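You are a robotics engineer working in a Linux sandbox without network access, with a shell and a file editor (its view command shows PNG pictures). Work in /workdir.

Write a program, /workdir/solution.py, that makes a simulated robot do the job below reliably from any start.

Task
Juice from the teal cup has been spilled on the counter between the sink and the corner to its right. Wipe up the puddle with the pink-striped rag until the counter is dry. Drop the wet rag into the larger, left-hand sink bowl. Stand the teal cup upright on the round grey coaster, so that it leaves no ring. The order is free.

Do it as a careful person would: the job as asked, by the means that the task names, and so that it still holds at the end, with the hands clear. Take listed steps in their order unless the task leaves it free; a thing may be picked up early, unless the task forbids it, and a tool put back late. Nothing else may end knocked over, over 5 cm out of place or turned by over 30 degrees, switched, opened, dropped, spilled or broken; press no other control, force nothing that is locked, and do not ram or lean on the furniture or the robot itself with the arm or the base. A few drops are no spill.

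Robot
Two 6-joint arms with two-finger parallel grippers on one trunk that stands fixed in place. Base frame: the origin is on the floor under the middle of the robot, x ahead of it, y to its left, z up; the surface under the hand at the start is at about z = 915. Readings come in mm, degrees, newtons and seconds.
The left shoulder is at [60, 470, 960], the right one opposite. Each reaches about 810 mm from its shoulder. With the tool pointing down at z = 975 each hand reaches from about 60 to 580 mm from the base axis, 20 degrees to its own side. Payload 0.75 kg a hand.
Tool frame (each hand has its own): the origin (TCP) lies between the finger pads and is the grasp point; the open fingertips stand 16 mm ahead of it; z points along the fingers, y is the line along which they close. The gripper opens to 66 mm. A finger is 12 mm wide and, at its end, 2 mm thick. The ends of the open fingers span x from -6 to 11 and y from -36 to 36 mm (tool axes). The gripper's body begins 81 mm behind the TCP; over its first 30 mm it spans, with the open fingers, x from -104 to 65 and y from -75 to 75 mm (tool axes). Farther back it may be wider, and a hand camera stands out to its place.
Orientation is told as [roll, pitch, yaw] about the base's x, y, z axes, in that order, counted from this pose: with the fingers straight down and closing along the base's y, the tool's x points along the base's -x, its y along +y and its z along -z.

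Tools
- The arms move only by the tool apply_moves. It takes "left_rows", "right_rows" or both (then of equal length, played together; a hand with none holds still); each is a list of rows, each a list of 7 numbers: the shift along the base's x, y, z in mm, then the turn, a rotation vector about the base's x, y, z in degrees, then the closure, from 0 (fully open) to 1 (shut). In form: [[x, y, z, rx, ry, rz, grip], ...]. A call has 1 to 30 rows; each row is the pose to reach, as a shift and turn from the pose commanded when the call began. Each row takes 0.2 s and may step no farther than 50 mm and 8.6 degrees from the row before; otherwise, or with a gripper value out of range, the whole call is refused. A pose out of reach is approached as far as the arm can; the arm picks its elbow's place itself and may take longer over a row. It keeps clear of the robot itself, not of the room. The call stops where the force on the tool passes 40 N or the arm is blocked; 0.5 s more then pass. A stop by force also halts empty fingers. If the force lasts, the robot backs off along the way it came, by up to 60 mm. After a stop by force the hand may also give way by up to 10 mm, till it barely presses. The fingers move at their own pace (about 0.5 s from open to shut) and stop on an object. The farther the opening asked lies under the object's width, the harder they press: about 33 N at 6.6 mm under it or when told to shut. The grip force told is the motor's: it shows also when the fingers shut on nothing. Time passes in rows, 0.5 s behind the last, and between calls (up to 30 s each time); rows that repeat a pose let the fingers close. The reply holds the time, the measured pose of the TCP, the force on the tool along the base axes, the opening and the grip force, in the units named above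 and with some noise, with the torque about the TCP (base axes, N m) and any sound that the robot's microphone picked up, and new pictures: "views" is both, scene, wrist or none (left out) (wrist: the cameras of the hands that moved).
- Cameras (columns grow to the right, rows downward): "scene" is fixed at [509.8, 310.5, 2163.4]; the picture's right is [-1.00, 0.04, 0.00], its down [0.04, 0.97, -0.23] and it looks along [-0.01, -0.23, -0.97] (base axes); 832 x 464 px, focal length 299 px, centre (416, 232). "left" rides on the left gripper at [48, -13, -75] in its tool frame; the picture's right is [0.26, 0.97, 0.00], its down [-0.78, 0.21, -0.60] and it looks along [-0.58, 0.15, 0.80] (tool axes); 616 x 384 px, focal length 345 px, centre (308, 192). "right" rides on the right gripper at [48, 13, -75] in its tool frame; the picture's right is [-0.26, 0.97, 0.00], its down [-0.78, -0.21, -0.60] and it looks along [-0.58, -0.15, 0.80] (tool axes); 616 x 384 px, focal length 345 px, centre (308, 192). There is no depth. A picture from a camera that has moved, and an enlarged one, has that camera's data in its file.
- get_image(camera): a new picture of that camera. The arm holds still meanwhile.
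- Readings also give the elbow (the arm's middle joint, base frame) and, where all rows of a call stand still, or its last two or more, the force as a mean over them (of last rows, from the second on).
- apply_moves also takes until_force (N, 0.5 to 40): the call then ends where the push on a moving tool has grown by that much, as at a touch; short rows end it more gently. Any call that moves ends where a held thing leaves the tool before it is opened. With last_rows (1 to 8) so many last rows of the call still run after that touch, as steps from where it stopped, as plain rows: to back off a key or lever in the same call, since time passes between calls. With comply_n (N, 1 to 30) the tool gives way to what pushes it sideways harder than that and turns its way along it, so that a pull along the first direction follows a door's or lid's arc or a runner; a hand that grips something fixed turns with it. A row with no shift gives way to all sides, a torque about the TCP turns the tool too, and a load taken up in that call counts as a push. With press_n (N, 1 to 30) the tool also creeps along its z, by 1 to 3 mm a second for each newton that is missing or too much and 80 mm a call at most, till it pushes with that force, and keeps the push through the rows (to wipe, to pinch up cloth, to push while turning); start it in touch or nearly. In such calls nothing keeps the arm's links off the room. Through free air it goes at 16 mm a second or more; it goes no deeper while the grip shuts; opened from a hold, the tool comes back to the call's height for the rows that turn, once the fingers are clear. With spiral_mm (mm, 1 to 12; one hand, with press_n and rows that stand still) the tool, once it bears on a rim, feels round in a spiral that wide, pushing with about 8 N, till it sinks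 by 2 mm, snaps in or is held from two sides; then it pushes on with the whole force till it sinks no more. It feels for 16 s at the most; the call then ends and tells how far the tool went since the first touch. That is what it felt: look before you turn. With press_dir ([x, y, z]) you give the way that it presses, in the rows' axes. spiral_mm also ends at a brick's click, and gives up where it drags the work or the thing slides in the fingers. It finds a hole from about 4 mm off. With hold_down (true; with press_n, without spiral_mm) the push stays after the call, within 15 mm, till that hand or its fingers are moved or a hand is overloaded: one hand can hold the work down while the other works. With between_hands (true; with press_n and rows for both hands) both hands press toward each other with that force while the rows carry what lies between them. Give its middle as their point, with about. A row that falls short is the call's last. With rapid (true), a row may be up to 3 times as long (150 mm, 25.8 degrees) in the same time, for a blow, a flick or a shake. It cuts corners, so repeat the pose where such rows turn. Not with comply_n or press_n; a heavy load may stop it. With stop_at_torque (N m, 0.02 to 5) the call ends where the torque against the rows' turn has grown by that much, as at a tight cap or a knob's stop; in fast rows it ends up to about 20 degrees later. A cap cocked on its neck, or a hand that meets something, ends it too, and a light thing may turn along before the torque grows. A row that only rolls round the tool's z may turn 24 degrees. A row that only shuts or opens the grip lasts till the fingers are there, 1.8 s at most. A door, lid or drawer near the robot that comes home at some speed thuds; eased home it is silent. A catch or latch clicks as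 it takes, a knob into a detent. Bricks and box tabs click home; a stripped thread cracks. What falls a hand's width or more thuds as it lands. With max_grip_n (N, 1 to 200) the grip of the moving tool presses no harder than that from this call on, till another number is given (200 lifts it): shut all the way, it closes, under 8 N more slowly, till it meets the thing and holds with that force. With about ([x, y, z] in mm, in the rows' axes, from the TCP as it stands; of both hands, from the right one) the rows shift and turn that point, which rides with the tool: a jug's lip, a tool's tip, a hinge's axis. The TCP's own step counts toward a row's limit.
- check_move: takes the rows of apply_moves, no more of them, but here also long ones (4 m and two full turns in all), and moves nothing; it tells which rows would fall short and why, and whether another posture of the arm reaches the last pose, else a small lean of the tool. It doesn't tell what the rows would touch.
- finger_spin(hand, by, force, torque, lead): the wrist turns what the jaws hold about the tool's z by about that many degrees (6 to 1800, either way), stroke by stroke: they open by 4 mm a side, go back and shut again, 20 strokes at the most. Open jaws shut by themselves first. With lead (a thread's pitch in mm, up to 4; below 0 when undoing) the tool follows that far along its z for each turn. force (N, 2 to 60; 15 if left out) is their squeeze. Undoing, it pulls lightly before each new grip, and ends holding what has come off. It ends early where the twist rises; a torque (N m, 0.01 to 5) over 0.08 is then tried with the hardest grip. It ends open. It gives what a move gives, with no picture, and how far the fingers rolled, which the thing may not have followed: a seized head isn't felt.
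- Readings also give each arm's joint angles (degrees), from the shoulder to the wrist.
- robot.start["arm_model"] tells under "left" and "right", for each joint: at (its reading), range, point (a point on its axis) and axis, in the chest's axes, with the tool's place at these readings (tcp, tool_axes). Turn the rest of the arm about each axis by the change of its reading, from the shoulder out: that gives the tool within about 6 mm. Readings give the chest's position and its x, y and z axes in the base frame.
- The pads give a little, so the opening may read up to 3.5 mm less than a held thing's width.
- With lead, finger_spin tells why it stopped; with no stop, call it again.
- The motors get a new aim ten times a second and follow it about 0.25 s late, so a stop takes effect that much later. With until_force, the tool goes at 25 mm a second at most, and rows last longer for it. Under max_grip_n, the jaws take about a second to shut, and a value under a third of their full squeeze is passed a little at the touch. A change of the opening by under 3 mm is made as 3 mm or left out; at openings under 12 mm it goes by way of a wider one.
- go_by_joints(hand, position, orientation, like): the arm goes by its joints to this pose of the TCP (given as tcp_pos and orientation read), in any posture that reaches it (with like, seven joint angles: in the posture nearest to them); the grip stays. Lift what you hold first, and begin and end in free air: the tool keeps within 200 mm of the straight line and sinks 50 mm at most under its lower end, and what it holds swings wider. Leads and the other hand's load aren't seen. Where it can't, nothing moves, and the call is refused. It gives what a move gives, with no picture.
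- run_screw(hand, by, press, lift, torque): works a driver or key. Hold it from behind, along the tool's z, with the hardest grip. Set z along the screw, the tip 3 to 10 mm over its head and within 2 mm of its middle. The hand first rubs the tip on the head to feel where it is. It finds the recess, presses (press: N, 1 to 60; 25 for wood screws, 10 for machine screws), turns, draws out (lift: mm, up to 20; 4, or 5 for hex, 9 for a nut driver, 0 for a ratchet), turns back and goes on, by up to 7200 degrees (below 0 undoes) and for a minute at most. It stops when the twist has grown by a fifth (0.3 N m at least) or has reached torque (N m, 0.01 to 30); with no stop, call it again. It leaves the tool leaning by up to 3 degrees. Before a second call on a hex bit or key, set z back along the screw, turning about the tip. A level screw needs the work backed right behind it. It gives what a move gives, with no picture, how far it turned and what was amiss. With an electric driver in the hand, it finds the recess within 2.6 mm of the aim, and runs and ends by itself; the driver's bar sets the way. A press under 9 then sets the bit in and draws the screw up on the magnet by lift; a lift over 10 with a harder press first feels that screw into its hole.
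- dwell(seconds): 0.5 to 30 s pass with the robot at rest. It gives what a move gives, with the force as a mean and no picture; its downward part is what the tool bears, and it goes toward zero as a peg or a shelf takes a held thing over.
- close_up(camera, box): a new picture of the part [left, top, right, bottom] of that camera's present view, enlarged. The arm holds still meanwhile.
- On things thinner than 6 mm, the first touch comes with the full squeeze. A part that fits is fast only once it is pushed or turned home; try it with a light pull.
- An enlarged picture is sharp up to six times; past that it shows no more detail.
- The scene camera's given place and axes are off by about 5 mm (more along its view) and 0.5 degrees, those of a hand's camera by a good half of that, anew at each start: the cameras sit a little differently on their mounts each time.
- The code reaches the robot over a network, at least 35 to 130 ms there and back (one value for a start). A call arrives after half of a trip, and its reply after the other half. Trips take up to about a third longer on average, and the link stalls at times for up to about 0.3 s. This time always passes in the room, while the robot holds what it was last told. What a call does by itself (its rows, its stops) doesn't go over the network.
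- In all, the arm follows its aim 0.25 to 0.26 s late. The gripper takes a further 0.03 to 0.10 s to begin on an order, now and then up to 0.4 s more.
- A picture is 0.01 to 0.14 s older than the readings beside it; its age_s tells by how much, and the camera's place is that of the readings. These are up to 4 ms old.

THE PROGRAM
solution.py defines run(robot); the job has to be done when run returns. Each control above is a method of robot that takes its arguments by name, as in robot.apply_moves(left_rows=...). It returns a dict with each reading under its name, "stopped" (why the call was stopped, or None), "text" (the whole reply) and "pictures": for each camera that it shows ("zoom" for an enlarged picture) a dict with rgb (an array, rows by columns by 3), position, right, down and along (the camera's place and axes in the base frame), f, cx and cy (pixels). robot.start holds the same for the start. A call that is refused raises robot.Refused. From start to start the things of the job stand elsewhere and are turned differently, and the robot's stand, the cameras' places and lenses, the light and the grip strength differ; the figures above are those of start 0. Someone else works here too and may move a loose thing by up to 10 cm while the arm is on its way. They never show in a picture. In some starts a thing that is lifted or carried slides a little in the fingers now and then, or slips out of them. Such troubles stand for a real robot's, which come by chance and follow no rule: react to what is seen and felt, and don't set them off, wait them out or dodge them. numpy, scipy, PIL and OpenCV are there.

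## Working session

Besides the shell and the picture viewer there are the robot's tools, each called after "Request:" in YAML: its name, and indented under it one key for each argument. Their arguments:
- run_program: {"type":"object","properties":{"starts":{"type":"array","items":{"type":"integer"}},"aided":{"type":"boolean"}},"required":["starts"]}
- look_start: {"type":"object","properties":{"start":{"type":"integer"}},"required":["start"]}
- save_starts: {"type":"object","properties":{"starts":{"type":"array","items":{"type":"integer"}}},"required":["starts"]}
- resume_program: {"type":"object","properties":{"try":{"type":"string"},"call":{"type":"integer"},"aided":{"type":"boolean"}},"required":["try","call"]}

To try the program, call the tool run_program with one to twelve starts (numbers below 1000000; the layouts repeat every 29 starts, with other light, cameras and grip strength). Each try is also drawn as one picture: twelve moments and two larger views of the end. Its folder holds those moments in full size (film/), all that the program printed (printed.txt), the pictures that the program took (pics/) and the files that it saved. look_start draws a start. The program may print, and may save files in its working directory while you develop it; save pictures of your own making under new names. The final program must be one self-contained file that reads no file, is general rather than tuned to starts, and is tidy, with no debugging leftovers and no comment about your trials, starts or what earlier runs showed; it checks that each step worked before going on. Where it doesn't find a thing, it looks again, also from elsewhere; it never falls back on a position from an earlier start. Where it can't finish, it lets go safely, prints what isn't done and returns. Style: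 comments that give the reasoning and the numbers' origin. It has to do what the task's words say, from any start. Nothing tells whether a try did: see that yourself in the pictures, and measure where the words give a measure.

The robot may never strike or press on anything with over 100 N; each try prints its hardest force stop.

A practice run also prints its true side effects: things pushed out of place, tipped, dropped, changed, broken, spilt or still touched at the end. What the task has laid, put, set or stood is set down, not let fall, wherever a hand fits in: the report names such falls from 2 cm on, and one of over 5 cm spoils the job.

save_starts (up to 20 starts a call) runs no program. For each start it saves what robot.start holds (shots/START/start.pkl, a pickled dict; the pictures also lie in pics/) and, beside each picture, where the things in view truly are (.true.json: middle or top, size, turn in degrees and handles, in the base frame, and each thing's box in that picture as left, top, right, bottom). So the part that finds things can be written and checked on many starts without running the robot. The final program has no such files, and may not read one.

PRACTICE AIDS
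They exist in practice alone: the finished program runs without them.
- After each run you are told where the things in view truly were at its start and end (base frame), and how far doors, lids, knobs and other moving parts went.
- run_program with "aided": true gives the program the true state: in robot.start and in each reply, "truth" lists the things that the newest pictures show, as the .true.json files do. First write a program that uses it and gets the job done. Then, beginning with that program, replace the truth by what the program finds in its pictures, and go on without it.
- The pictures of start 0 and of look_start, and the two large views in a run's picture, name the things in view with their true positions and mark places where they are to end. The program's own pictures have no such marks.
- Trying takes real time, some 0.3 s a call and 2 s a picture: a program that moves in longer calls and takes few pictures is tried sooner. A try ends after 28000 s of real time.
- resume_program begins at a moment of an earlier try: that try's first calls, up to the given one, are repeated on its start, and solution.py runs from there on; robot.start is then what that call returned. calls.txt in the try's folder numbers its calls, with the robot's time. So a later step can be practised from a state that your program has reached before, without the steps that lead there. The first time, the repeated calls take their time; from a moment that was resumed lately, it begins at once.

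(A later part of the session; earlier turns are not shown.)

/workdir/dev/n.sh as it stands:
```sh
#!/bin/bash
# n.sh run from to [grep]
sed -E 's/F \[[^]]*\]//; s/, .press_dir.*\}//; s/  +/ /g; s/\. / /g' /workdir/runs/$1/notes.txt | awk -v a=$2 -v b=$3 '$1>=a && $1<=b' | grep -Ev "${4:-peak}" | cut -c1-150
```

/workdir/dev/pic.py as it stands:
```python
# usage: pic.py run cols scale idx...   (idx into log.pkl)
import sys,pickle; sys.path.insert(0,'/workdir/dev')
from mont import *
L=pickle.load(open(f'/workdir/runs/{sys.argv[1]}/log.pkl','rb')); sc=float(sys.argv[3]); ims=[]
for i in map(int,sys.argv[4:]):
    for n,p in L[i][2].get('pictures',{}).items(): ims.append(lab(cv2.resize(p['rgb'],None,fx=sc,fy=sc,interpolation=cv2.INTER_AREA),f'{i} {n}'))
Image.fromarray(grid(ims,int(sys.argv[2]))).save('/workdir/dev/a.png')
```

```bash
cd /workdir && dev/n.sh 010_start0 67 175 'peak|goal|found|look' | head -50; python dev/pic.py 010_start0 4 0.7 21 54 56 60 65 72 $(grep 'hand sees' runs/010_start0/notes.txt | awk '$1>72{print $1}' | head -6)
```

```text
72 80.1 cup [ 384 -512.5 921 ] coaster [ 376.5 -514 921 ] off 7.65 handle 175.00
74 83.8 hand sees cup [ 384.5 -512.5 921 ]
76 85.3 hand sees cup [ 384 -512.5 921 ]
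78 86.8 hand sees cup [ 382.5 -513 921 ]
78 86.8 grasp (0, 0)
81 89.1 hand sees cup [ 382.5 -511 921 ]
83 91.1 hand sees cup [ 380.5 -511.5 921 ]
92 98.4 hand sees cup [ 375 -513 921.]
99 106.5 cup [ 378 -512.5 915 ] coaster [ 367.5 -570 921 ] off 58.45 handle 175.00
101 110.2 hand sees cup [ 378.5 -510.5 915 ]
103 111.6 hand sees cup [ 376 -513 915.]
105 113.0 hand sees cup [ 376 -513 915.]
105 113.0 grasp (0, 0)
107 114.6 hand sees cup [ 376.5 -512 915 ]
109 116.4 hand sees cup [ 375 -515 915.]
119 124.9 hand sees cup [ 365 -569.5 921 ]
124 128.9 hand sees cup [ 368.5 -574.5 921 ]
131 134.5 hand sees cup [ 367.5 -571 921 ]
138 142.7 cup [ 368.5 -578.5 915 ] coaster [ 376 -515 921.] off 63.94 handle 160.00
140 146.7 hand sees cup [ 368 -578 915.]
142 148.2 hand sees cup [ 367 -578 915.]
144 149.6 hand sees cup [ 367 -578 915.]
144 149.6 grasp (0, 0)
146 151.2 hand sees cup [ 366.5 -584 915 ]
148 153.0 hand sees cup [ 363 -583.5 915 ]
158 161.6 hand sees cup [ 375 -512.5 921 ]
166 168.0 hand sees cup [ 376.5 -515 921 ]
173 175.9 cup [ 392 -512.5 921 ] coaster [ 378 -514 921.] off 14.08 handle 165.00
```

View /workdir/dev/a.png

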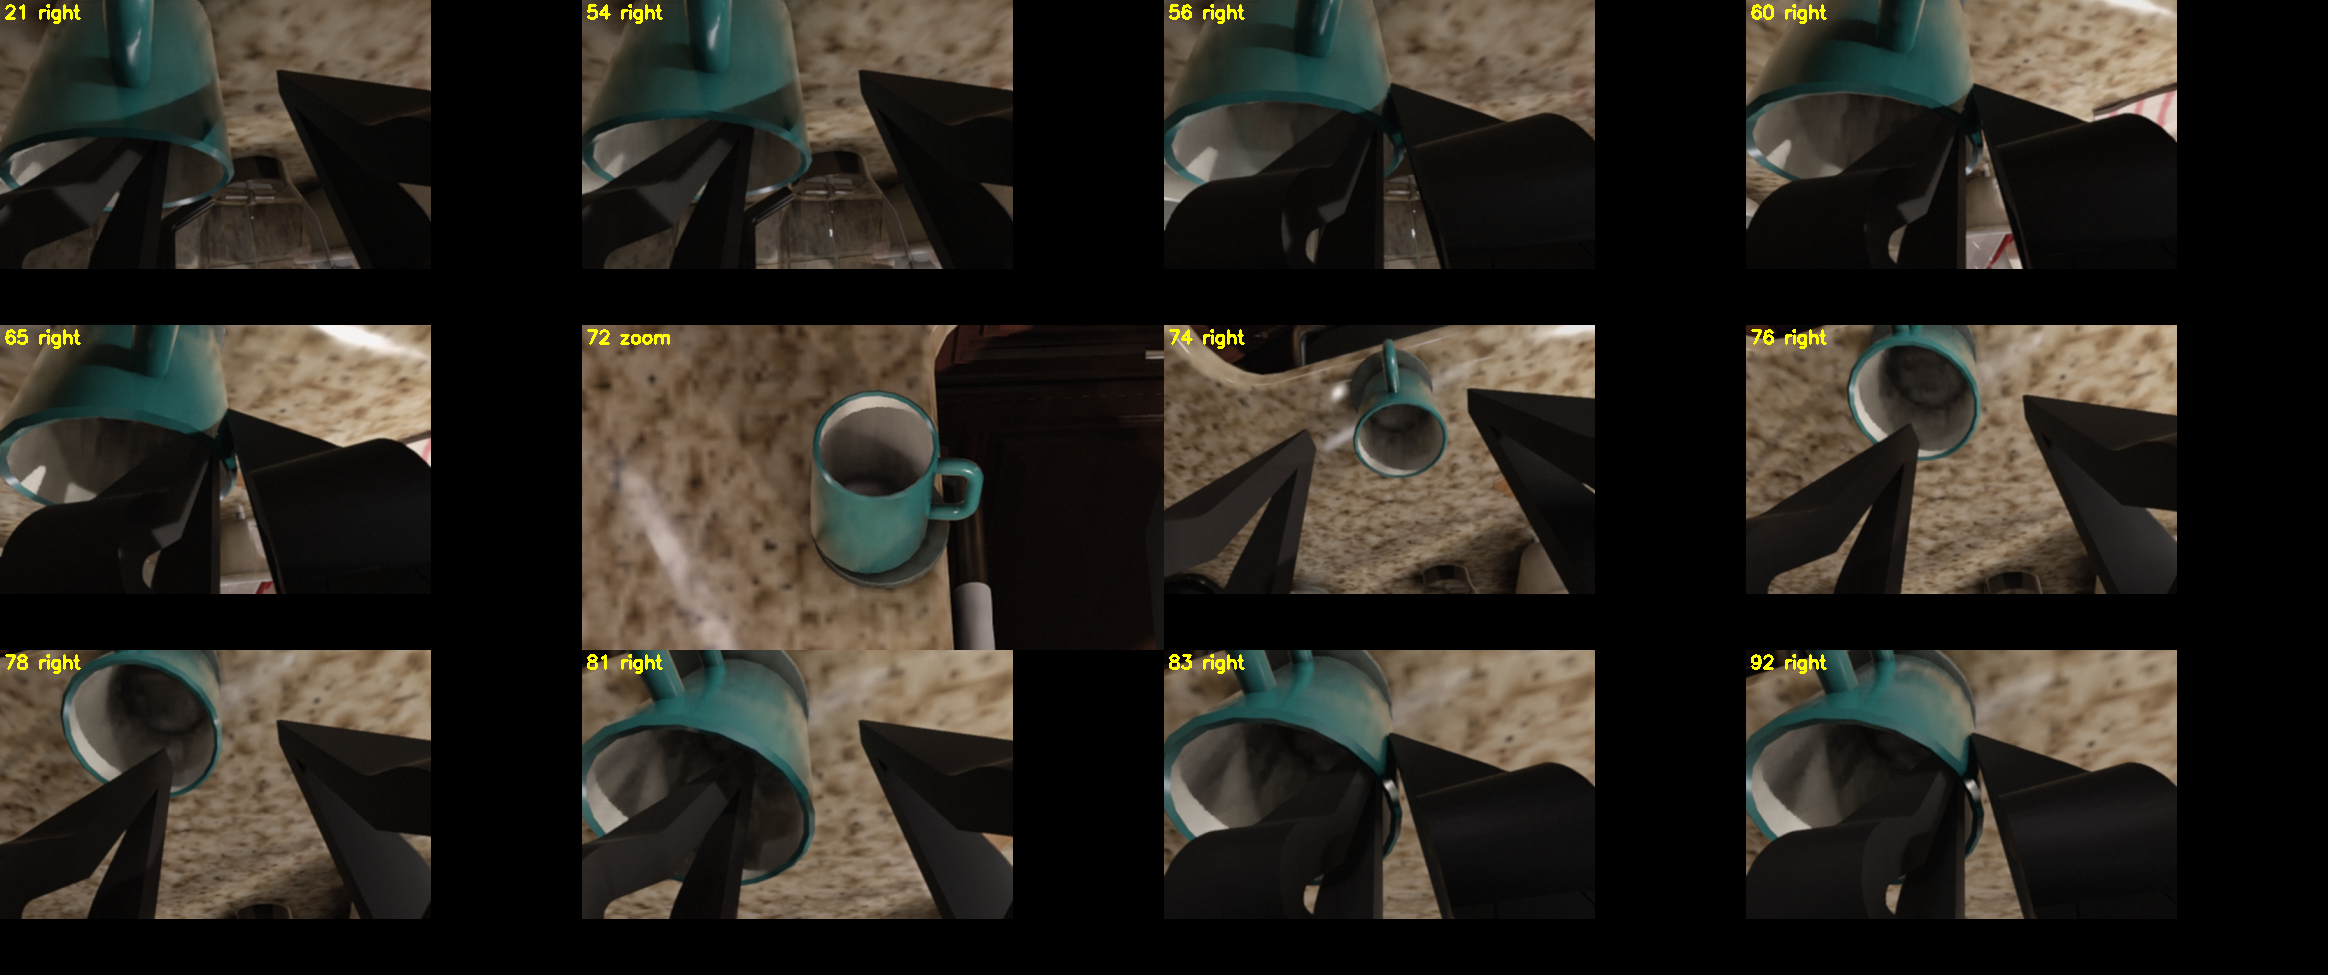

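```bash
cd /workdir && dev/n.sh 010_start0 98 99 'xx'; dev/n.sh 010_start0 156 173 'peak'; python dev/pic.py 010_start0 3 0.7 99 158 166 173
```

```text
98 106.5 peak find_cup 1.50 [ 378 -513.5] 0.45
98 106.5 peak find_cup 0.50 [ 378 -513.] 0.45
98 106.5 found upright cup [ 378 -513 915.] 1
98 106.5 peak find_coaster 1.50 [ 367.5 -570.5] 1.05
98 106.5 peak find_coaster 0.50 [ 367.5 -570 ] 1.06
98 106.5 found coaster [ 367.5 -570 921 ] 1
99 106.5 peak find_cup 1.50 [ 378 -513.] 0.51
99 106.5 peak find_cup 0.50 [ 378 -512.5] 0.50
99 106.5 cup [ 378 -512.5 915 ] coaster [ 367.5 -570 921 ] off 58.45 handle 175.00
156 159.7 right 1 goal [ 379.7 -478 996.6 0.4 -0 1.3] at [ 379 -478.2 998.5 0.5 -0.1 1.3] open 5.70 
157 161.6 right 7 goal [ 379.4 -478.1 997.6 0.5 -0.1 1.3] at [ 380.1 -477.9 997.8 0.6 -0.5 1.3] open 5.70 {'press_n': 3 
158 161.6 right look 6 error [-7.6 -2 -0.4 0.7 1.9 3.5]
158 161.6 hand sees cup [ 375 -512.5 921 ]
159 162.8 right 2 goal [ 380 -476.8 1007.8 0.6 -0.5 1.3] at [ 377.2 -476.8 1000.9 0.6 0.5 1.4] open 5.70 
160 163.6 right 1 goal [ 380 -476.8 1007.8 0.6 -0.5 1.3] at [ 380.1 -476.9 1005.6 0.6 -0.1 1.3] open 5.70 
161 163.6 right look 6 error [-7.8 -2.2 -0.4 0.7 1.9 3.5]
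162 164.5 right 1 goal [ 381 -479.3 1008.8 0.6 -0.5 1.3] at [ 380.4 -479.2 1007.1 0.6 -0.2 1.3] open 5.70 
163 165.3 right 1 goal [ 381 -479.3 1002.8 0.6 -0.5 1.3] at [ 382.1 -479.3 1007.2 0.6 -0.7 1.3] open 5.70 
164 166.0 right 1 goal [ 381 -479.3 1002.8 0.6 -0.5 1.3] at [ 382.9 -479.4 1004.6 0.6 -1.1 1.3] open 5.70 
165 168.0 right 7 goal [ 381.9 -479.3 1003.7 0.6 -0.8 1.3] at [ 382.2 -479.5 998.2 0.6 -1.3 1.2] open 5.70 {'press_n': 3 
166 168.0 right look 8 error [-7.8 -1.7 -0.4 0.7 1.9 3.5]
166 168.0 hand sees cup [ 376.5 -515 921 ]
167 170.2 right 7 goal [ 382.2 -479 998.2 0.6 -1.3 1.2] at [ 382.5 -479 998.1 0.5 -1.8 1.2] open 5.70 {'press_n': 3 
168 171.5 right 3 goal [ 382.5 -479 998.1 0.5 -1.8 1.2] at [ 382.4 -478.9 996.9 0.5 -1.9 1.2] open 32.50 
169 172.7 right 3 goal [ 382.4 -478.9 1057 0.5 -1.9 1.2] at [ 382.4 -479.3 1049.5 0.6 -1.2 1.1] open 32.50 
170 175.9 right 13 goal [ 60.2 -229.8 1150 0 0 60 ] at [ 61.2 -230.6 1156.5 0.9 -0.9 59.7] open 65.50 
172 175.9 found upright cup [ 393 -514.5 915 ] 1
172 175.9 found coaster [ 378.5 -514.5 921 ] 1
173 175.9 cup [ 392 -512.5 921 ] coaster [ 378 -514 921.] off 14.08 handle 165.00
```

View /workdir/dev/a.png

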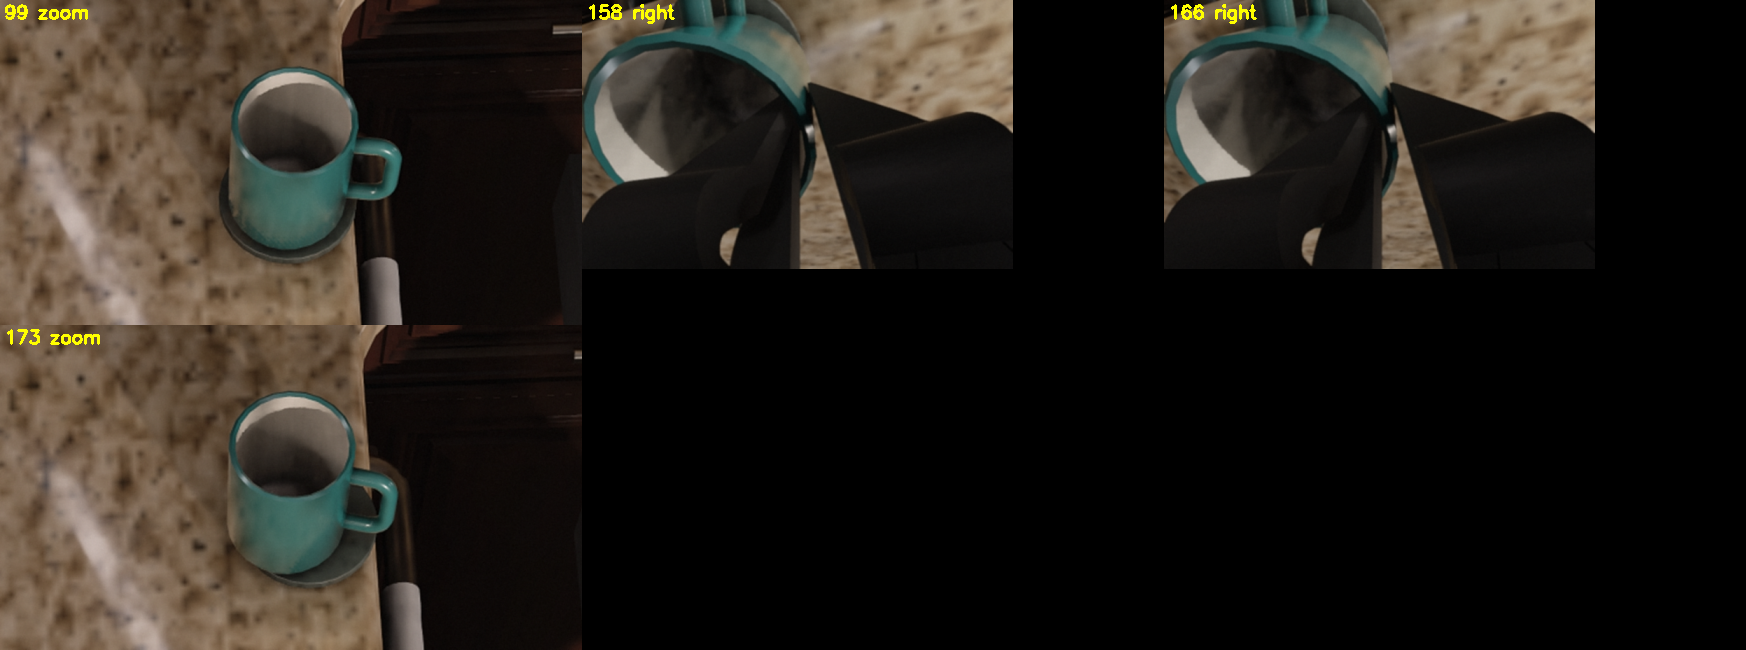

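```bash
cd /workdir && cat dev/p2_act.py
```

```text
# ------------------------------------------------------------------------------ the arms

# A pose is [x, y, z, tilt about x, tilt about y, yaw]. Straight lines in these numbers never
# take the wrist the wrong way round.
HAND_LENGTH = 200.0                 # from the wrist to the TCP, by the arm's model
REACH = 585.0                       # of the wrist from the shoulder; the stretched arm is 606
POINTING_DOWN = np.diag([-1.0, 1.0, -1.0])


class Mishap(Exception):
    """A step went wrong in a way that calls for a new look and another go."""


class Unfinished(Exception):
    """A part of the job can't be done."""


def pose_at(place, yaw, lean=0.0, toward=0.0):
    """The pose of a hand whose fingertips lean toward an azimuth."""
    return np.r_[place, lean * heading(toward - 90)[:2], yaw]


def axes_of(pose):
    """The tool's axes, as columns."""
    return turn(at(pose[3:], 0.0)) @ turn(pose[5] * UP) @ POINTING_DOWN


def pose_of(place, axes):
    hinge = np.cross(-UP, axes[:, 2])
    sine = np.linalg.norm(hinge)
    tilt = hinge * np.degrees(np.arctan2(sine, -axes[2, 2])) / (sine + 1e-12)
    return np.r_[place, tilt[:2], azimuth(-turn(-tilt) @ axes[:, 0])]


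def raised(pose, mm):
    return pose + np.r_[mm * UP, 0, 0, 0]


def drawn_back(pose, mm):
    """The pose moved back along its fingers."""
    return pose - np.r_[mm * axes_of(pose)[:, 2], 0, 0, 0]


class Arm:
    """One arm, told where to go in the scene camera's frame."""

    def __init__(self, robot, name):
        self.robot, self.name, self.reading = robot, name, robot.start
        side = 1 if name == "left" else -1
        self.shoulder = np.add(robot.start["arm_model"][name]["point"][1],
                               robot.start["chest position"])
        # Turned inwards beside the shoulder, the arm hides nothing of the counter from above.
        self.rest = pose_at(self.shoulder + [0, -240 * side, 190], -60 * side)
        self.error = np.zeros(6)                # the true pose less the pose that is read
        self.aim = self.read()                  # the pose last commanded, as well as it is known
        self.grip = 0.0
        self.cast = None

    def read(self):
        angles = self.reading[self.name + "_orientation"]
        axes = Rotation.from_euler("xyz", angles, degrees=True).as_matrix() @ POINTING_DOWN
        return pose_of(self.reading[self.name + "_tcp_pos"], axes)

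    @property
    def pose(self):
        return self.read() + self.error

    @property
    def opening(self):
        return self.reading[self.name + "_opening"]

    @property
    def holds(self):
        """The cup's wall and one layer of the rag each keep the fingers 3 mm apart or more."""
        return self.grip == 1.0 and self.opening > 1.5

    def stretch(self, pose):
        """How far the wrist would be from the shoulder."""
        return np.linalg.norm(drawn_back(pose, HAND_LENGTH)[:3] - self.error[:3] - self.shoulder)

    def reaching(self, place, yaw=None):
        """The steepest pose at a place that is in reach; by default the hand faces outward."""
        outward = azimuth(place - self.shoulder)
        yaw = outward if yaw is None else yaw
        poses = [pose_at(place, yaw, lean, outward) for lean in range(0, 61, 3)]
        return next((pose for pose in poses if self.stretch(pose) < REACH), poses[-1])

    def move(self, *poses, step=35.0, grip=None, wait=0, **options):
        """Goes through the poses in straight lines, then stands for so many rows."""
        self.grip = self.grip if grip is None else grip
        way = [self.aim]
        for pose in poses:
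            change = pose - self.error - way[-1]
            degrees = np.linalg.norm(change[3:5]) + abs(change[5])      # a row may turn 8.6
            count = int(max(np.linalg.norm(change[:3]) / step, degrees / 8.0)) + 1
            way += list(way[-1] + np.outer(np.arange(1, count + 1) / count, change))
        way += [way[-1]] * wait
        for first in range(0, len(way) - 1, 22):                        # under half a turn a call
            start, *goals = way[first:first + 23]
            turns = Rotation.from_matrix([axes_of(goal) @ axes_of(start).T for goal in goals])
            rows = [[*map(float, goal[:3] - start[:3]), *map(float, vector), self.grip]
                    for goal, vector in zip(goals, turns.as_rotvec(degrees=True))]
            self.reading = self.robot.apply_moves(**{self.name + "_rows": rows}, **options)
            note(self.name, len(rows), 'goal', goals[-1] + self.error, 'at', self.pose, 'open', self.opening, 'F', self.reading[self.name + '_force'], options or '', self.reading['stopped'] or '')  # DEV
            if self.reading["stopped"]:
                self.aim = self.read()
                raise Mishap(f"the {self.name} arm was stopped: {self.reading['stopped']}")
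        # Friction leaves the tool some millimetres off its command. Making up half of that in the
        # next move keeps the command known without overshooting where the arm turns back.
        self.aim = self.read() if "press_n" in options else (way[-1] + self.read()) / 2

    def settle(self, pose, tolerance, height_tolerance=4.0):
        """Makes up what friction has left over, till the tool is at the pose."""
        for _ in range(5):
            if apart(pose, self.pose) < tolerance and abs(pose[2] - self.pose[2]) < height_tolerance:
                return
            self.aim = self.read()
            self.move(pose, step=10.0)

    def look(self, chart):
        """The view of the hand's camera. Where it shows granite, it also tells the true pose."""
        view = View(self.robot.get_image(camera=self.name)["pictures"][self.name], (0.0, 0.0))
        read, camera, axes = self.read(), view.position, view.axes
        view.mask_fingers(read[:3], axes_of(read), self.opening)

        # The camera rides on the hand, so both are off by the same shift and turn.
        rotation = axes_of(self.pose) @ axes_of(read).T
        view.move(self.pose[:3] + rotation @ (camera - read[:3]) - camera, rotation)
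        places = register(view, chart)
        if places is None and self.cast is not None:
            places = register_shift(view, chart)
        if places is not None:
            rotation = view.axes.T @ axes
            tcp = view.position + rotation @ (read[:3] - camera)
            self.error = pose_of(tcp, rotation @ axes_of(read)) - read
            self.cast = np.median(view.sample(places[None], 6.0)[0][0, :, 1:], axis=0)
        note(self.name, 'look', None if places is None else len(places), 'error', self.error)  # DEV
        if self.cast is None:
            view.cast = granite_cast([view], around(self.pose, 300))
        else:
            view.cast = self.cast
        return view


# ------------------------------------------------------------------------------ the job

ATTEMPTS = 6
GRIP_DEPTH = 15.0       # the TCP below the cup's rim; the fingertips go 31 mm down the wall
HOVER = 70.0            # over that grip the fingertips clear the rim by twice the arm's sag
CARRY_HEIGHT = 22.0     # of the cup's foot: clear of the coaster, and no fall to speak of
CENTRED = 5.0           # the coaster stands out 8 mm round the cup
WIPE_FORCE = 4.0
DOWN = [0.0, 0.0, -1.0]
RAG_HEIGHT = COUNTER + 200.0        # a rag held by its middle hangs 140 mm below the TCP


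class Job:
    def __init__(self, robot):
        self.robot = robot
        self.left, self.right = Arm(robot, "left"), Arm(robot, "right")
        self.overview = View(robot.start["pictures"]["scene"], (0.0, 0.0))
        self.cast = np.zeros(2)
        self.views = self.chart = None                  # of the right-hand counter
        self.sink = self.cup = self.coaster = self.puddle = self.wet = None
        self.handle = None                              # votes for the handle's azimuth
        self.cup_placed = self.dry = self.rag_dropped = False

    # ---------------------------------------------------------------------- looking

    def close_up(self, area):
        """The scene camera's enlarged view of a part of the counter, and of a cup's height over it."""
        (x0, y0), (x1, y1) = area
        pixels = self.overview.project([(x, y, z) for x in (x0, x1) for y in (y0, y1)
                                        for z in (COUNTER, COUNTER + CUP_HEIGHT)])
        size = np.array(self.overview.rgb.shape[1::-1])
        low = np.clip(pixels.min(axis=0), 0, size - 16)
        high = np.clip(pixels.max(axis=0) + 1, low + 16, size)
        reply = self.robot.close_up(camera="scene", box=[int(n) for n in (*low, *high)])
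        return View(reply["pictures"]["zoom"], self.cast)

    def park(self, arm):
        """Lifts a hand over everything on the counter and takes it out of the picture."""
        if apart(arm.pose, arm.rest) < 40:
            return
        high = arm.reaching(at(arm.pose, max(arm.pose[2], COUNTER + 160)), arm.pose[5])
        before_shoulder = pose_at(at(arm.shoulder + [240, 0, 0], arm.rest[2]), 0.0)
        way = [before_shoulder] if arm is self.left else []     # the left goes round the right hand
        arm.move(*([high] if high[2] > arm.pose[2] + 20 else []), *way, arm.rest, grip=0.0)

    def survey(self):
        """Parks both arms and takes the right-hand counter in two enlarged halves."""
        self.park(self.left)
        self.park(self.right)
        (x0, y0), (x1, y1) = RIGHT_AREA
        middle = (y0 + y1) / 2
        self.views = [self.close_up(((x0 + 20, y0 + 30), (x1 - 40, middle + 20))),
                      self.close_up(((x0 + 20, middle - 20), (x1 - 40, y1 - 20)))]
        self.cast = granite_cast(self.views, RIGHT_AREA)
        for view in self.views:
            view.cast = self.cast
        self.chart = Plan(self.views, RIGHT_AREA, COUNTER, 1.5)

    def search(self, name, finder, arm, views, area):
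        """Runs a finder on the views, and failing that on what a hand sees along the area."""
        found = finder(views, area)
        if found is None:
            views = []
            for y in np.arange(area[0][1] + 150, area[1][1] - 100, 160):
                place = np.array([arm.shoulder[0] + 220, y, COUNTER + 260])
                arm.move(arm.reaching(place, 0.0), grip=0.0)
                views.insert(0, arm.look(self.chart))
                found = finder(views, area)
                if found is not None and (arm is self.left or found[..., 1].mean() < y + 80):
                    break                                       # the whole of it has been in view
            self.park(arm)
        if found is None:
            raise Unfinished(f"the {name} was not found")
        note('found', name, np.reshape(found, (-1, 3)).mean(axis=0), np.size(found) // 3)  # DEV
        return found

    def locate_cup(self):
        """Finds the cup and the coaster with the arms parked, and measures them enlarged."""
        self.survey()
        cup = self.search("upright cup", find_cup, self.right, self.views, RIGHT_AREA)
        coaster = self.search("coaster", lambda views, area: find_coaster(views, area, cup),
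                              self.right, self.views, RIGHT_AREA)
        foot = COUNTER + COASTER_HEIGHT * (apart(cup, coaster) < COASTER_RADIUS)
        view = self.close_up(around(cup, 80))
        sharper = find_cup([view], around(cup, 60), foot)
        self.cup = at(cup, foot) if sharper is None else sharper
        self.handle = handle_votes(view, self.cup)
        sharper = find_coaster([view], around(coaster, 70), self.cup) if foot > COUNTER else None
        self.coaster = coaster if sharper is None else sharper
        self.cup_placed = apart(self.cup, self.coaster) < CENTRED
        note('cup', self.cup, 'coaster', self.coaster, 'off', apart(self.cup, self.coaster), 'handle', HANDLE_AZIMUTHS[self.handle.argmax()])  # DEV

    # ---------------------------------------------------------------------- the cup

    @staticmethod
    def wall_pose(foot, yaw, lean):
        """The hand astride the wall of a cup at this place; the cup is too wide to span.

        The cup is on the side away from the camera, which so keeps half of the rim in view.
        The hand leans only about the line along which it closes, so the cup stays upright.
        """
        place = foot + (CUP_RADIUS - CUP_WALL / 2) * heading(yaw + 90)
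        return pose_at(place + (CUP_HEIGHT - GRIP_DEPTH) * UP, yaw, lean, yaw)

    def awkwardness(self, pose):
        """A cost, in mm, of a pose on the cup's wall."""
        body = np.array([(x, y, -81.0) for x, y in ((-104, -40), (-104, 40), (0, -75), (0, 75),
                                                    (80, -40), (80, 40))])
        back = (pose[:3] + body @ axes_of(pose).T)[:, 0].max()
        # The dish rack and the blender stand from 30 mm behind the large bowl's middle on.
        return (20 * max(self.right.stretch(raised(pose, HOVER)) - REACH, 0)
                + 3 * max(back - self.sink[0] - 15, 0)
                + 0.15 * abs(pose[5]) + np.linalg.norm(pose[3:5]))

    def choose_grasp(self):
        """Yaw and lean of the best grasp; 55 degrees keep the fingers off the handle."""
        handle = HANDLE_AZIMUTHS[self.handle.argmax()]
        grasps = [(yaw, lean) for yaw in range(-90, 121, 10) for lean in range(0, 25, 6)
                  if abs(wrap(yaw + 90 - handle)) > 55]
        return min(grasps, key=lambda grasp: self.awkwardness(self.wall_pose(self.cup, *grasp)))

    def look_at_cup(self):
        """Measures the cup anew with the hand's camera; tells how far it is from where it was."""
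        view = self.right.look(self.chart)
        cup = find_cup([view], around(self.cup, 150), self.cup[2])
        note('hand sees cup', cup)  # DEV
        if cup is None:
            raise Mishap("the cup is no longer where it was")
        moved, self.cup = apart(cup, self.cup), cup
        self.handle = 0.5 * self.handle + handle_votes(view, cup)
        return moved

    def take_cup(self):
        """Grips the cup's wall and returns the grasp."""
        arm = self.right
        # From 50 mm short of the cup and 90 mm over it, it shows whole between the open fingers.
        arm.move(arm.reaching(self.cup + [-50, 0, CUP_HEIGHT + 90], 0.0), grip=0.0)
        self.look_at_cup()
        for _ in range(ATTEMPTS):
            # Opened to 46 mm, the inner finger clears the far wall. Someone may move the cup,
            # so the hand goes down only where it is seen to stay.
            grasp = self.choose_grasp()
            arm.move(raised(self.wall_pose(self.cup, *grasp), HOVER), grip=0.3)
            if self.look_at_cup() > 5:
                continue
            over_rim = raised(self.wall_pose(self.cup, *grasp), GRIP_DEPTH + FINGER_TIP + 15)
            arm.settle(over_rim, 5.0, 6.0)
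            if self.look_at_cup() < 5:
                break
            arm.move(raised(over_rim, 25))
        else:
            raise Mishap("the cup doesn't stay in place")
        pose = self.wall_pose(self.cup, *grasp)
        note('grasp', grasp)  # DEV
        arm.move(pose, step=15.0)
        arm.settle(pose, 3.0)
        if self.look_at_cup() > 10:
            raise Mishap("the cup has moved under the hand")
        arm.move(grip=1.0, wait=4)
        if not (arm.holds and arm.opening < 12):
            raise Mishap("the fingers didn't close on the cup's wall")
        self.look_at_cup()                              # the pads turn it a little as they close
        return grasp

    def choose_turn(self, grasp):
        """By how much to turn the held cup, so that its handle ends out of the rag's way."""
        yaw, lean = grasp
        handle = HANDLE_AZIMUTHS[self.handle.argmax()]
        puddle = self.puddle.mean(axis=0)

        def cost(new_yaw):
            facing = abs(wrap(handle + new_yaw - yaw - azimuth(puddle - self.coaster))) < 75
            in_the_way = facing and not self.dry and apart(puddle, self.coaster) < 200
            return (self.awkwardness(self.wall_pose(self.coaster, new_yaw, lean))
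                    + 0.3 * abs(new_yaw - yaw) + 100 * in_the_way)

        return min(range(-120, 121, 10), key=cost) - yaw

    def carrying_pose(self, foot, degrees=0.0):
        """The pose that takes the held cup from where it was last seen to a place, turned."""
        pose, rotation = self.right.pose, turn(degrees * UP)
        return np.r_[foot + rotation @ (pose[:3] - self.cup), rotation[:2, :2] @ pose[3:5],
                     pose[5] + degrees]

    def press_down(self):
        """Lowers the held cup till it bears on what is under it."""
        arm = self.right
        for _ in range(3):
            height = arm.pose[2]
            arm.move(wait=7, press_n=3, press_dir=DOWN)
            if height - arm.pose[2] < 14:               # through free air it would sink 22 mm
                break

    def carry_cup(self, grasp):
        """Carries the held cup low over the counter and stands it on the coaster's middle."""
        arm, degrees, level = self.right, self.choose_turn(grasp), COUNTER + CARRY_HEIGHT
        lifted = self.carrying_pose(at(self.cup, level))
        # The hand turns only on the second half, away from the things at the back.
        halfway = self.carrying_pose(at((self.cup + self.coaster) / 2, level))
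        goal = self.carrying_pose(self.coaster, degrees)
        arm.move(lifted, step=10.0)
        arm.settle(lifted, 15.0)
        arm.move(halfway, step=20.0)
        arm.settle(halfway, 15.0, 8.0)
        arm.move(raised(goal, level - self.coaster[2]), step=20.0)
        for _ in range(3):
            if not arm.holds:
                raise Mishap("the cup has slipped out of the fingers")
            arm.look(self.chart)
            arm.settle(raised(goal, 11), 2.0, 5.0)
            arm.settle(raised(goal, 5), 2.0)
            self.press_down()
            # Standing, the cup is upright and its rim at a known level, however it hung before.
            self.cup = self.coaster
            if self.look_at_cup() < CENTRED / 2:
                return
            goal = self.carrying_pose(self.coaster)
            arm.settle(raised(arm.pose, 10), 15.0)

    def release_cup(self):
        """Opens the hand, once a held cup stands, and draws the fingers out upwards."""
        arm = self.right
        if arm.holds:
            self.press_down()
        arm.move(grip=0.5, wait=3)
        clear = COUNTER + COASTER_HEIGHT + CUP_HEIGHT + FINGER_TIP + 35
        arm.move(raised(arm.pose, max(clear - arm.pose[2], 0)), step=20.0)

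    def place_cup(self):
        for _ in range(ATTEMPTS):
            if self.cup_placed:
                return
            try:
                self.carry_cup(self.take_cup())
            except Mishap as mishap:
                print(f"Once more: {mishap}.")
            self.release_cup()
            self.locate_cup()
        if not self.cup_placed:
            raise Unfinished("the cup could not be stood on the coaster")

    # ---------------------------------------------------------------------- the rag

    def pinch(self, arm, rag):
        """Pinches up the rag near its middle, where the hand has room."""
        level = rag[0, 2]
        room = (rag[:, 0] < self.sink[0] - 80) & (np.linalg.norm((rag - self.cup)[:, :2], axis=1) > 100)
        if not room.any():
            raise Unfinished("the rag lies where no hand fits")
        spot = min(rag[room], key=lambda cell: apart(cell, rag.mean(axis=0)))
        pose = arm.reaching(at(spot, level + FINGER_TIP + 12))
        above = arm.reaching(at(spot, level + 130) - 25 * heading(pose[5]))
        arm.move(raised(above, 40) if arm.stretch(raised(above, 40)) < REACH else above, above, grip=0.0)
        seen = find_rag([arm.look(self.chart)], around(spot, 200), level)
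        note('pinch', spot, 'seen', None if seen is None else (len(seen), np.mean(distance_to(rag, seen) < 30)))  # DEV
        if seen is None or np.mean(distance_to(rag, seen) < 30) < 0.7:
            raise Mishap("the rag is no longer where it was")
        arm.move(raised(pose, 15), step=25.0)
        arm.move(pose, step=10.0)
        arm.move(wait=7, press_n=WIPE_FORCE, press_dir=DOWN)
        arm.move(grip=1.0, wait=6, press_n=WIPE_FORCE, press_dir=DOWN)
        arm.move(arm.reaching(at(above, RAG_HEIGHT)), step=25.0)
        self.check_rag(arm)

    @staticmethod
    def check_rag(arm):
        if not arm.holds:
            raise Mishap(f"the rag is not in the {arm.name} hand")

    def wiping_pose(self, place, z):
        """The wiping hand at a place, kept off the cup and the rack.

        Turned sideways the hand is narrowest towards the rack. Its lean takes the body 25 mm
        farther off the rack and lifts the camera over the cup's rim.
        """
        place = np.array([min(place[0], self.sink[0] - 48), place[1], z])
        bar = self.cup + HANDLE_BAR * heading(HANDLE_AZIMUTHS[self.handle.argmax()])
        for thing, room in ((self.cup, CUP_RADIUS + 50), (bar, 50)):
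            place += max(room - apart(place, thing), 0) * heading(azimuth(place - thing))
        return pose_at(place, 90.0, 20.0, -35.0)

    def strokes(self, wet, axis):
        """Places of a zigzag over the wet cells, in lanes along x (axis 0) or y (axis 1)."""
        middle = (wet.min(axis=0) + wet.max(axis=0))[:2] / 2
        half = np.maximum(np.ptp(wet, axis=0)[:2] / 2, 25.0)
        across = half[1 - axis] - 12                    # the pressed wad is wider than a lane
        places = []
        for number, lane in enumerate(np.linspace(-across, across, int(2 * across / 30) + 2)):
            for end in (1, -1) if number % 2 == 0 else (-1, 1):
                offset = [end * (half[axis] + 5), lane]
                places.append(middle + (offset if axis == 0 else offset[::-1]))
        return places

    def wipe_once(self, wet):
        """Lands the rag on the side away from the cup, then wipes crosswise under pressure."""
        arm = self.right
        places = self.strokes(wet, 1) + self.strokes(wet, 0)
        landing = np.array([wet[:, 0].mean(), wet[:, 1].max() + 10])
        arm.move(self.wiping_pose(landing + [-20, 50], RAG_HEIGHT - 15))
        arm.move(self.wiping_pose(landing, COUNTER + 48), step=25.0)
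        arm.move(wait=5, press_n=WIPE_FORCE, press_dir=DOWN)
        self.check_rag(arm)
        z = arm.pose[2]
        arm.move(*(self.wiping_pose(place, z) for place in places), self.wiping_pose(landing, z),
                 step=20.0, press_n=WIPE_FORCE, press_dir=DOWN)
        arm.move(self.wiping_pose(landing + [-20, 20], RAG_HEIGHT - 15))
        self.check_rag(arm)

    def hidden_margin(self, pose, place):
        """How far the right arm at a pose stays off a place, as the scene camera sees it."""
        shoulder, wrist = self.right.shoulder, drawn_back(pose, HAND_LENGTH)[:3]
        span = np.linalg.norm(wrist - shoulder)
        upward = np.cross(np.cross(wrist - shoulder, UP), wrist - shoulder)
        elbow = ((shoulder + wrist) / 2
                 + np.sqrt(max(303.0 ** 2 - span ** 2 / 4, 0)) * upward / np.linalg.norm(upward))
        parts = ((elbow, wrist, 50), (wrist, pose[:3], 105), (pose[:3], pose[:3] - 140 * UP, 90))
        return min(apart(self.overview.carry_to(point, COUNTER), place) - 1.2 * radius
                   for a, b, radius in parts for point in np.linspace(a, b, 6))

    def find_wet(self):
        """Holds the rag aside, over the counter, and looks for what is left of the puddle."""
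        arm, middle = self.right, self.puddle.mean(axis=0)
        places = [np.array([self.sink[0] - x, self.sink[1] - y, RAG_HEIGHT])
                  for x in (130, 170, 210) for y in range(600, 1200, 40)]
        poses = [arm.reaching(place) for place in places if apart(place, self.cup) > 130]
        # A margin of 75 mm frees the puddle's site; of those poses the one nearest the sink.
        arm.move(max(poses, key=lambda pose: min(self.hidden_margin(pose, middle), 75) + pose[1] / 50))
        note('margin', self.hidden_margin(arm.pose, middle))  # DEV
        self.check_rag(arm)
        return find_wet(self.close_up(around(middle, 65)), self.puddle, self.cup)

    def wipe(self):
        for _ in range(4):
            self.wipe_once(self.wet)
            wet = self.find_wet()
            note('wet', len(wet), wet.mean(axis=0) if len(wet) else '')  # DEV
            self.dry = len(wet) < 5                     # square mm; less than one drop
            if self.dry:
                break
            self.wet = wet
        self.wet = None

    def hand_over(self):
        """The left hand comes in nearly level and takes the rag just under the right fingers."""
        def poses(y):
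            # 185 mm before the large bowl's middle, a falling rag lands well on the counter.
            place = np.array([self.sink[0] - 185, y, RAG_HEIGHT - 10])
            return pose_at(place, 90.0, 35.0, 90.0), pose_at(place - 55 * UP, -90.0, 75.0, -90.0)

        left, right = self.left, self.right
        # Both go by their readings here, which agree within a few millimetres.
        left.error = right.error = np.r_[right.error[:3], 0, 0, 0]
        giving, taking = min((poses(self.sink[1] - y) for y in range(610, 760, 10)),
                             key=lambda pair: max(right.stretch(pair[0]), left.stretch(pair[1])))
        right.move(giving)
        right.settle(giving, 6.0, 6.0)
        for depth in (5, 25, -10):
            self.check_rag(right)
            left.move(drawn_back(taking, 130), grip=0.0)
            left.move(drawn_back(taking, 60), step=25.0)
            left.look(self.chart)  # DEV
            left.move(drawn_back(taking, -depth), step=15.0)
            left.look(self.chart)  # DEV
            left.move(grip=1.0, wait=3)
            if left.holds:
                right.move(grip=0.0, wait=3)
                right.move(drawn_back(giving, 90), step=25.0)
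                return
        left.move(drawn_back(taking, 130), grip=0.0)
        raise Mishap("the left hand didn't get hold of the rag")

    def rag_in_bowl(self, views, bowl):
        """The rag's cells on the floor of a bowl, or None."""
        middle, half, _, floor = bowl
        middle = self.sink[:2] + middle
        rag = find_rag(views, (middle - half, middle + half), floor + 20)
        if rag is None:
            return None
        # Seen at a slant, a rag on the counter or in the other bowl may line up with this floor.
        through = views[0].carry_to(rag.mean(axis=0), COUNTER)
        return rag if outside_bowl(through[:2] - self.sink[:2], bowl) < 0 else None

    def drop_rag(self):
        """Takes the rag over the large bowl's front half, lowers it in and lets go."""
        arm = self.left
        # 140 mm before the bowl's middle the hand passes well in front of the tap.
        front = self.sink[0] - 140
        over_bowl = arm.reaching(np.array([front, self.sink[1] - 10, RAG_HEIGHT]), 0.0)
        if arm.pose[1] < self.sink[1] - 400:
            arm.move(arm.reaching(np.array([front, self.sink[1] - 480, RAG_HEIGHT + 10])))
        arm.move(over_bowl)
        self.check_rag(arm)
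        arm.move(arm.reaching(at(self.sink + [-50, -10, 0], COUNTER + 30), 0.0),
                 arm.reaching(at(self.sink + [-40, -10, 0], COUNTER - 20), 0.0))
        for _ in range(3):
            arm.move(grip=0.0, wait=6)
            arm.move(arm.reaching(at(self.sink + [-60, -10, 0], COUNTER + 60), 0.0), over_bowl)
            if self.rag_in_bowl([arm.look(self.chart)], LARGE_BOWL) is not None:
                return
            note('rag not seen in bowl')  # DEV
            break

    def locate_rag(self):
        """Finds the rag with the arms parked. Returns its cells, or None if it is in its bowl."""
        self.survey()
        sink_views = [self.close_up((self.sink[:2] - [230, 540], self.sink[:2] + 220))]
        self.rag_dropped = self.rag_in_bowl(sink_views, LARGE_BOWL) is not None
        if self.rag_dropped:
            return None
        return self.search("rag", find_rag, self.right, self.views, RIGHT_AREA)

    def deal_with_rag(self):
        left, right = self.left, self.right
        for _ in range(ATTEMPTS):
            try:
                if not (left.holds or right.holds):
                    rag = self.locate_rag()
                    if rag is None:
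                        return
                    self.pinch(right, rag)
                if self.wet is not None:
                    self.wipe()
                if not left.holds:
                    self.hand_over()
                self.drop_rag()
            except Mishap as mishap:
                print(f"Once more: {mishap}.")
        raise Unfinished("the rag kept getting away")

    # ---------------------------------------------------------------------- all of it

    def do(self):
        self.survey()
        self.sink = self.search("sink", find_sink, self.left, [self.close_up(LEFT_AREA)], LEFT_AREA)
        self.puddle = self.wet = self.search("puddle", find_puddle, self.right, self.views, RIGHT_AREA)
        self.locate_cup()
        self.place_cup()
        self.deal_with_rag()
        self.locate_cup()
        self.place_cup()


def run(robot):
    job = Job(robot)
    try:
        job.do()
    except (Unfinished, Mishap) as trouble:
        print(f"Stopped: {trouble}.")
    print(f"cup {job.cup_placed} dry {job.dry} rag {job.rag_dropped}")
```

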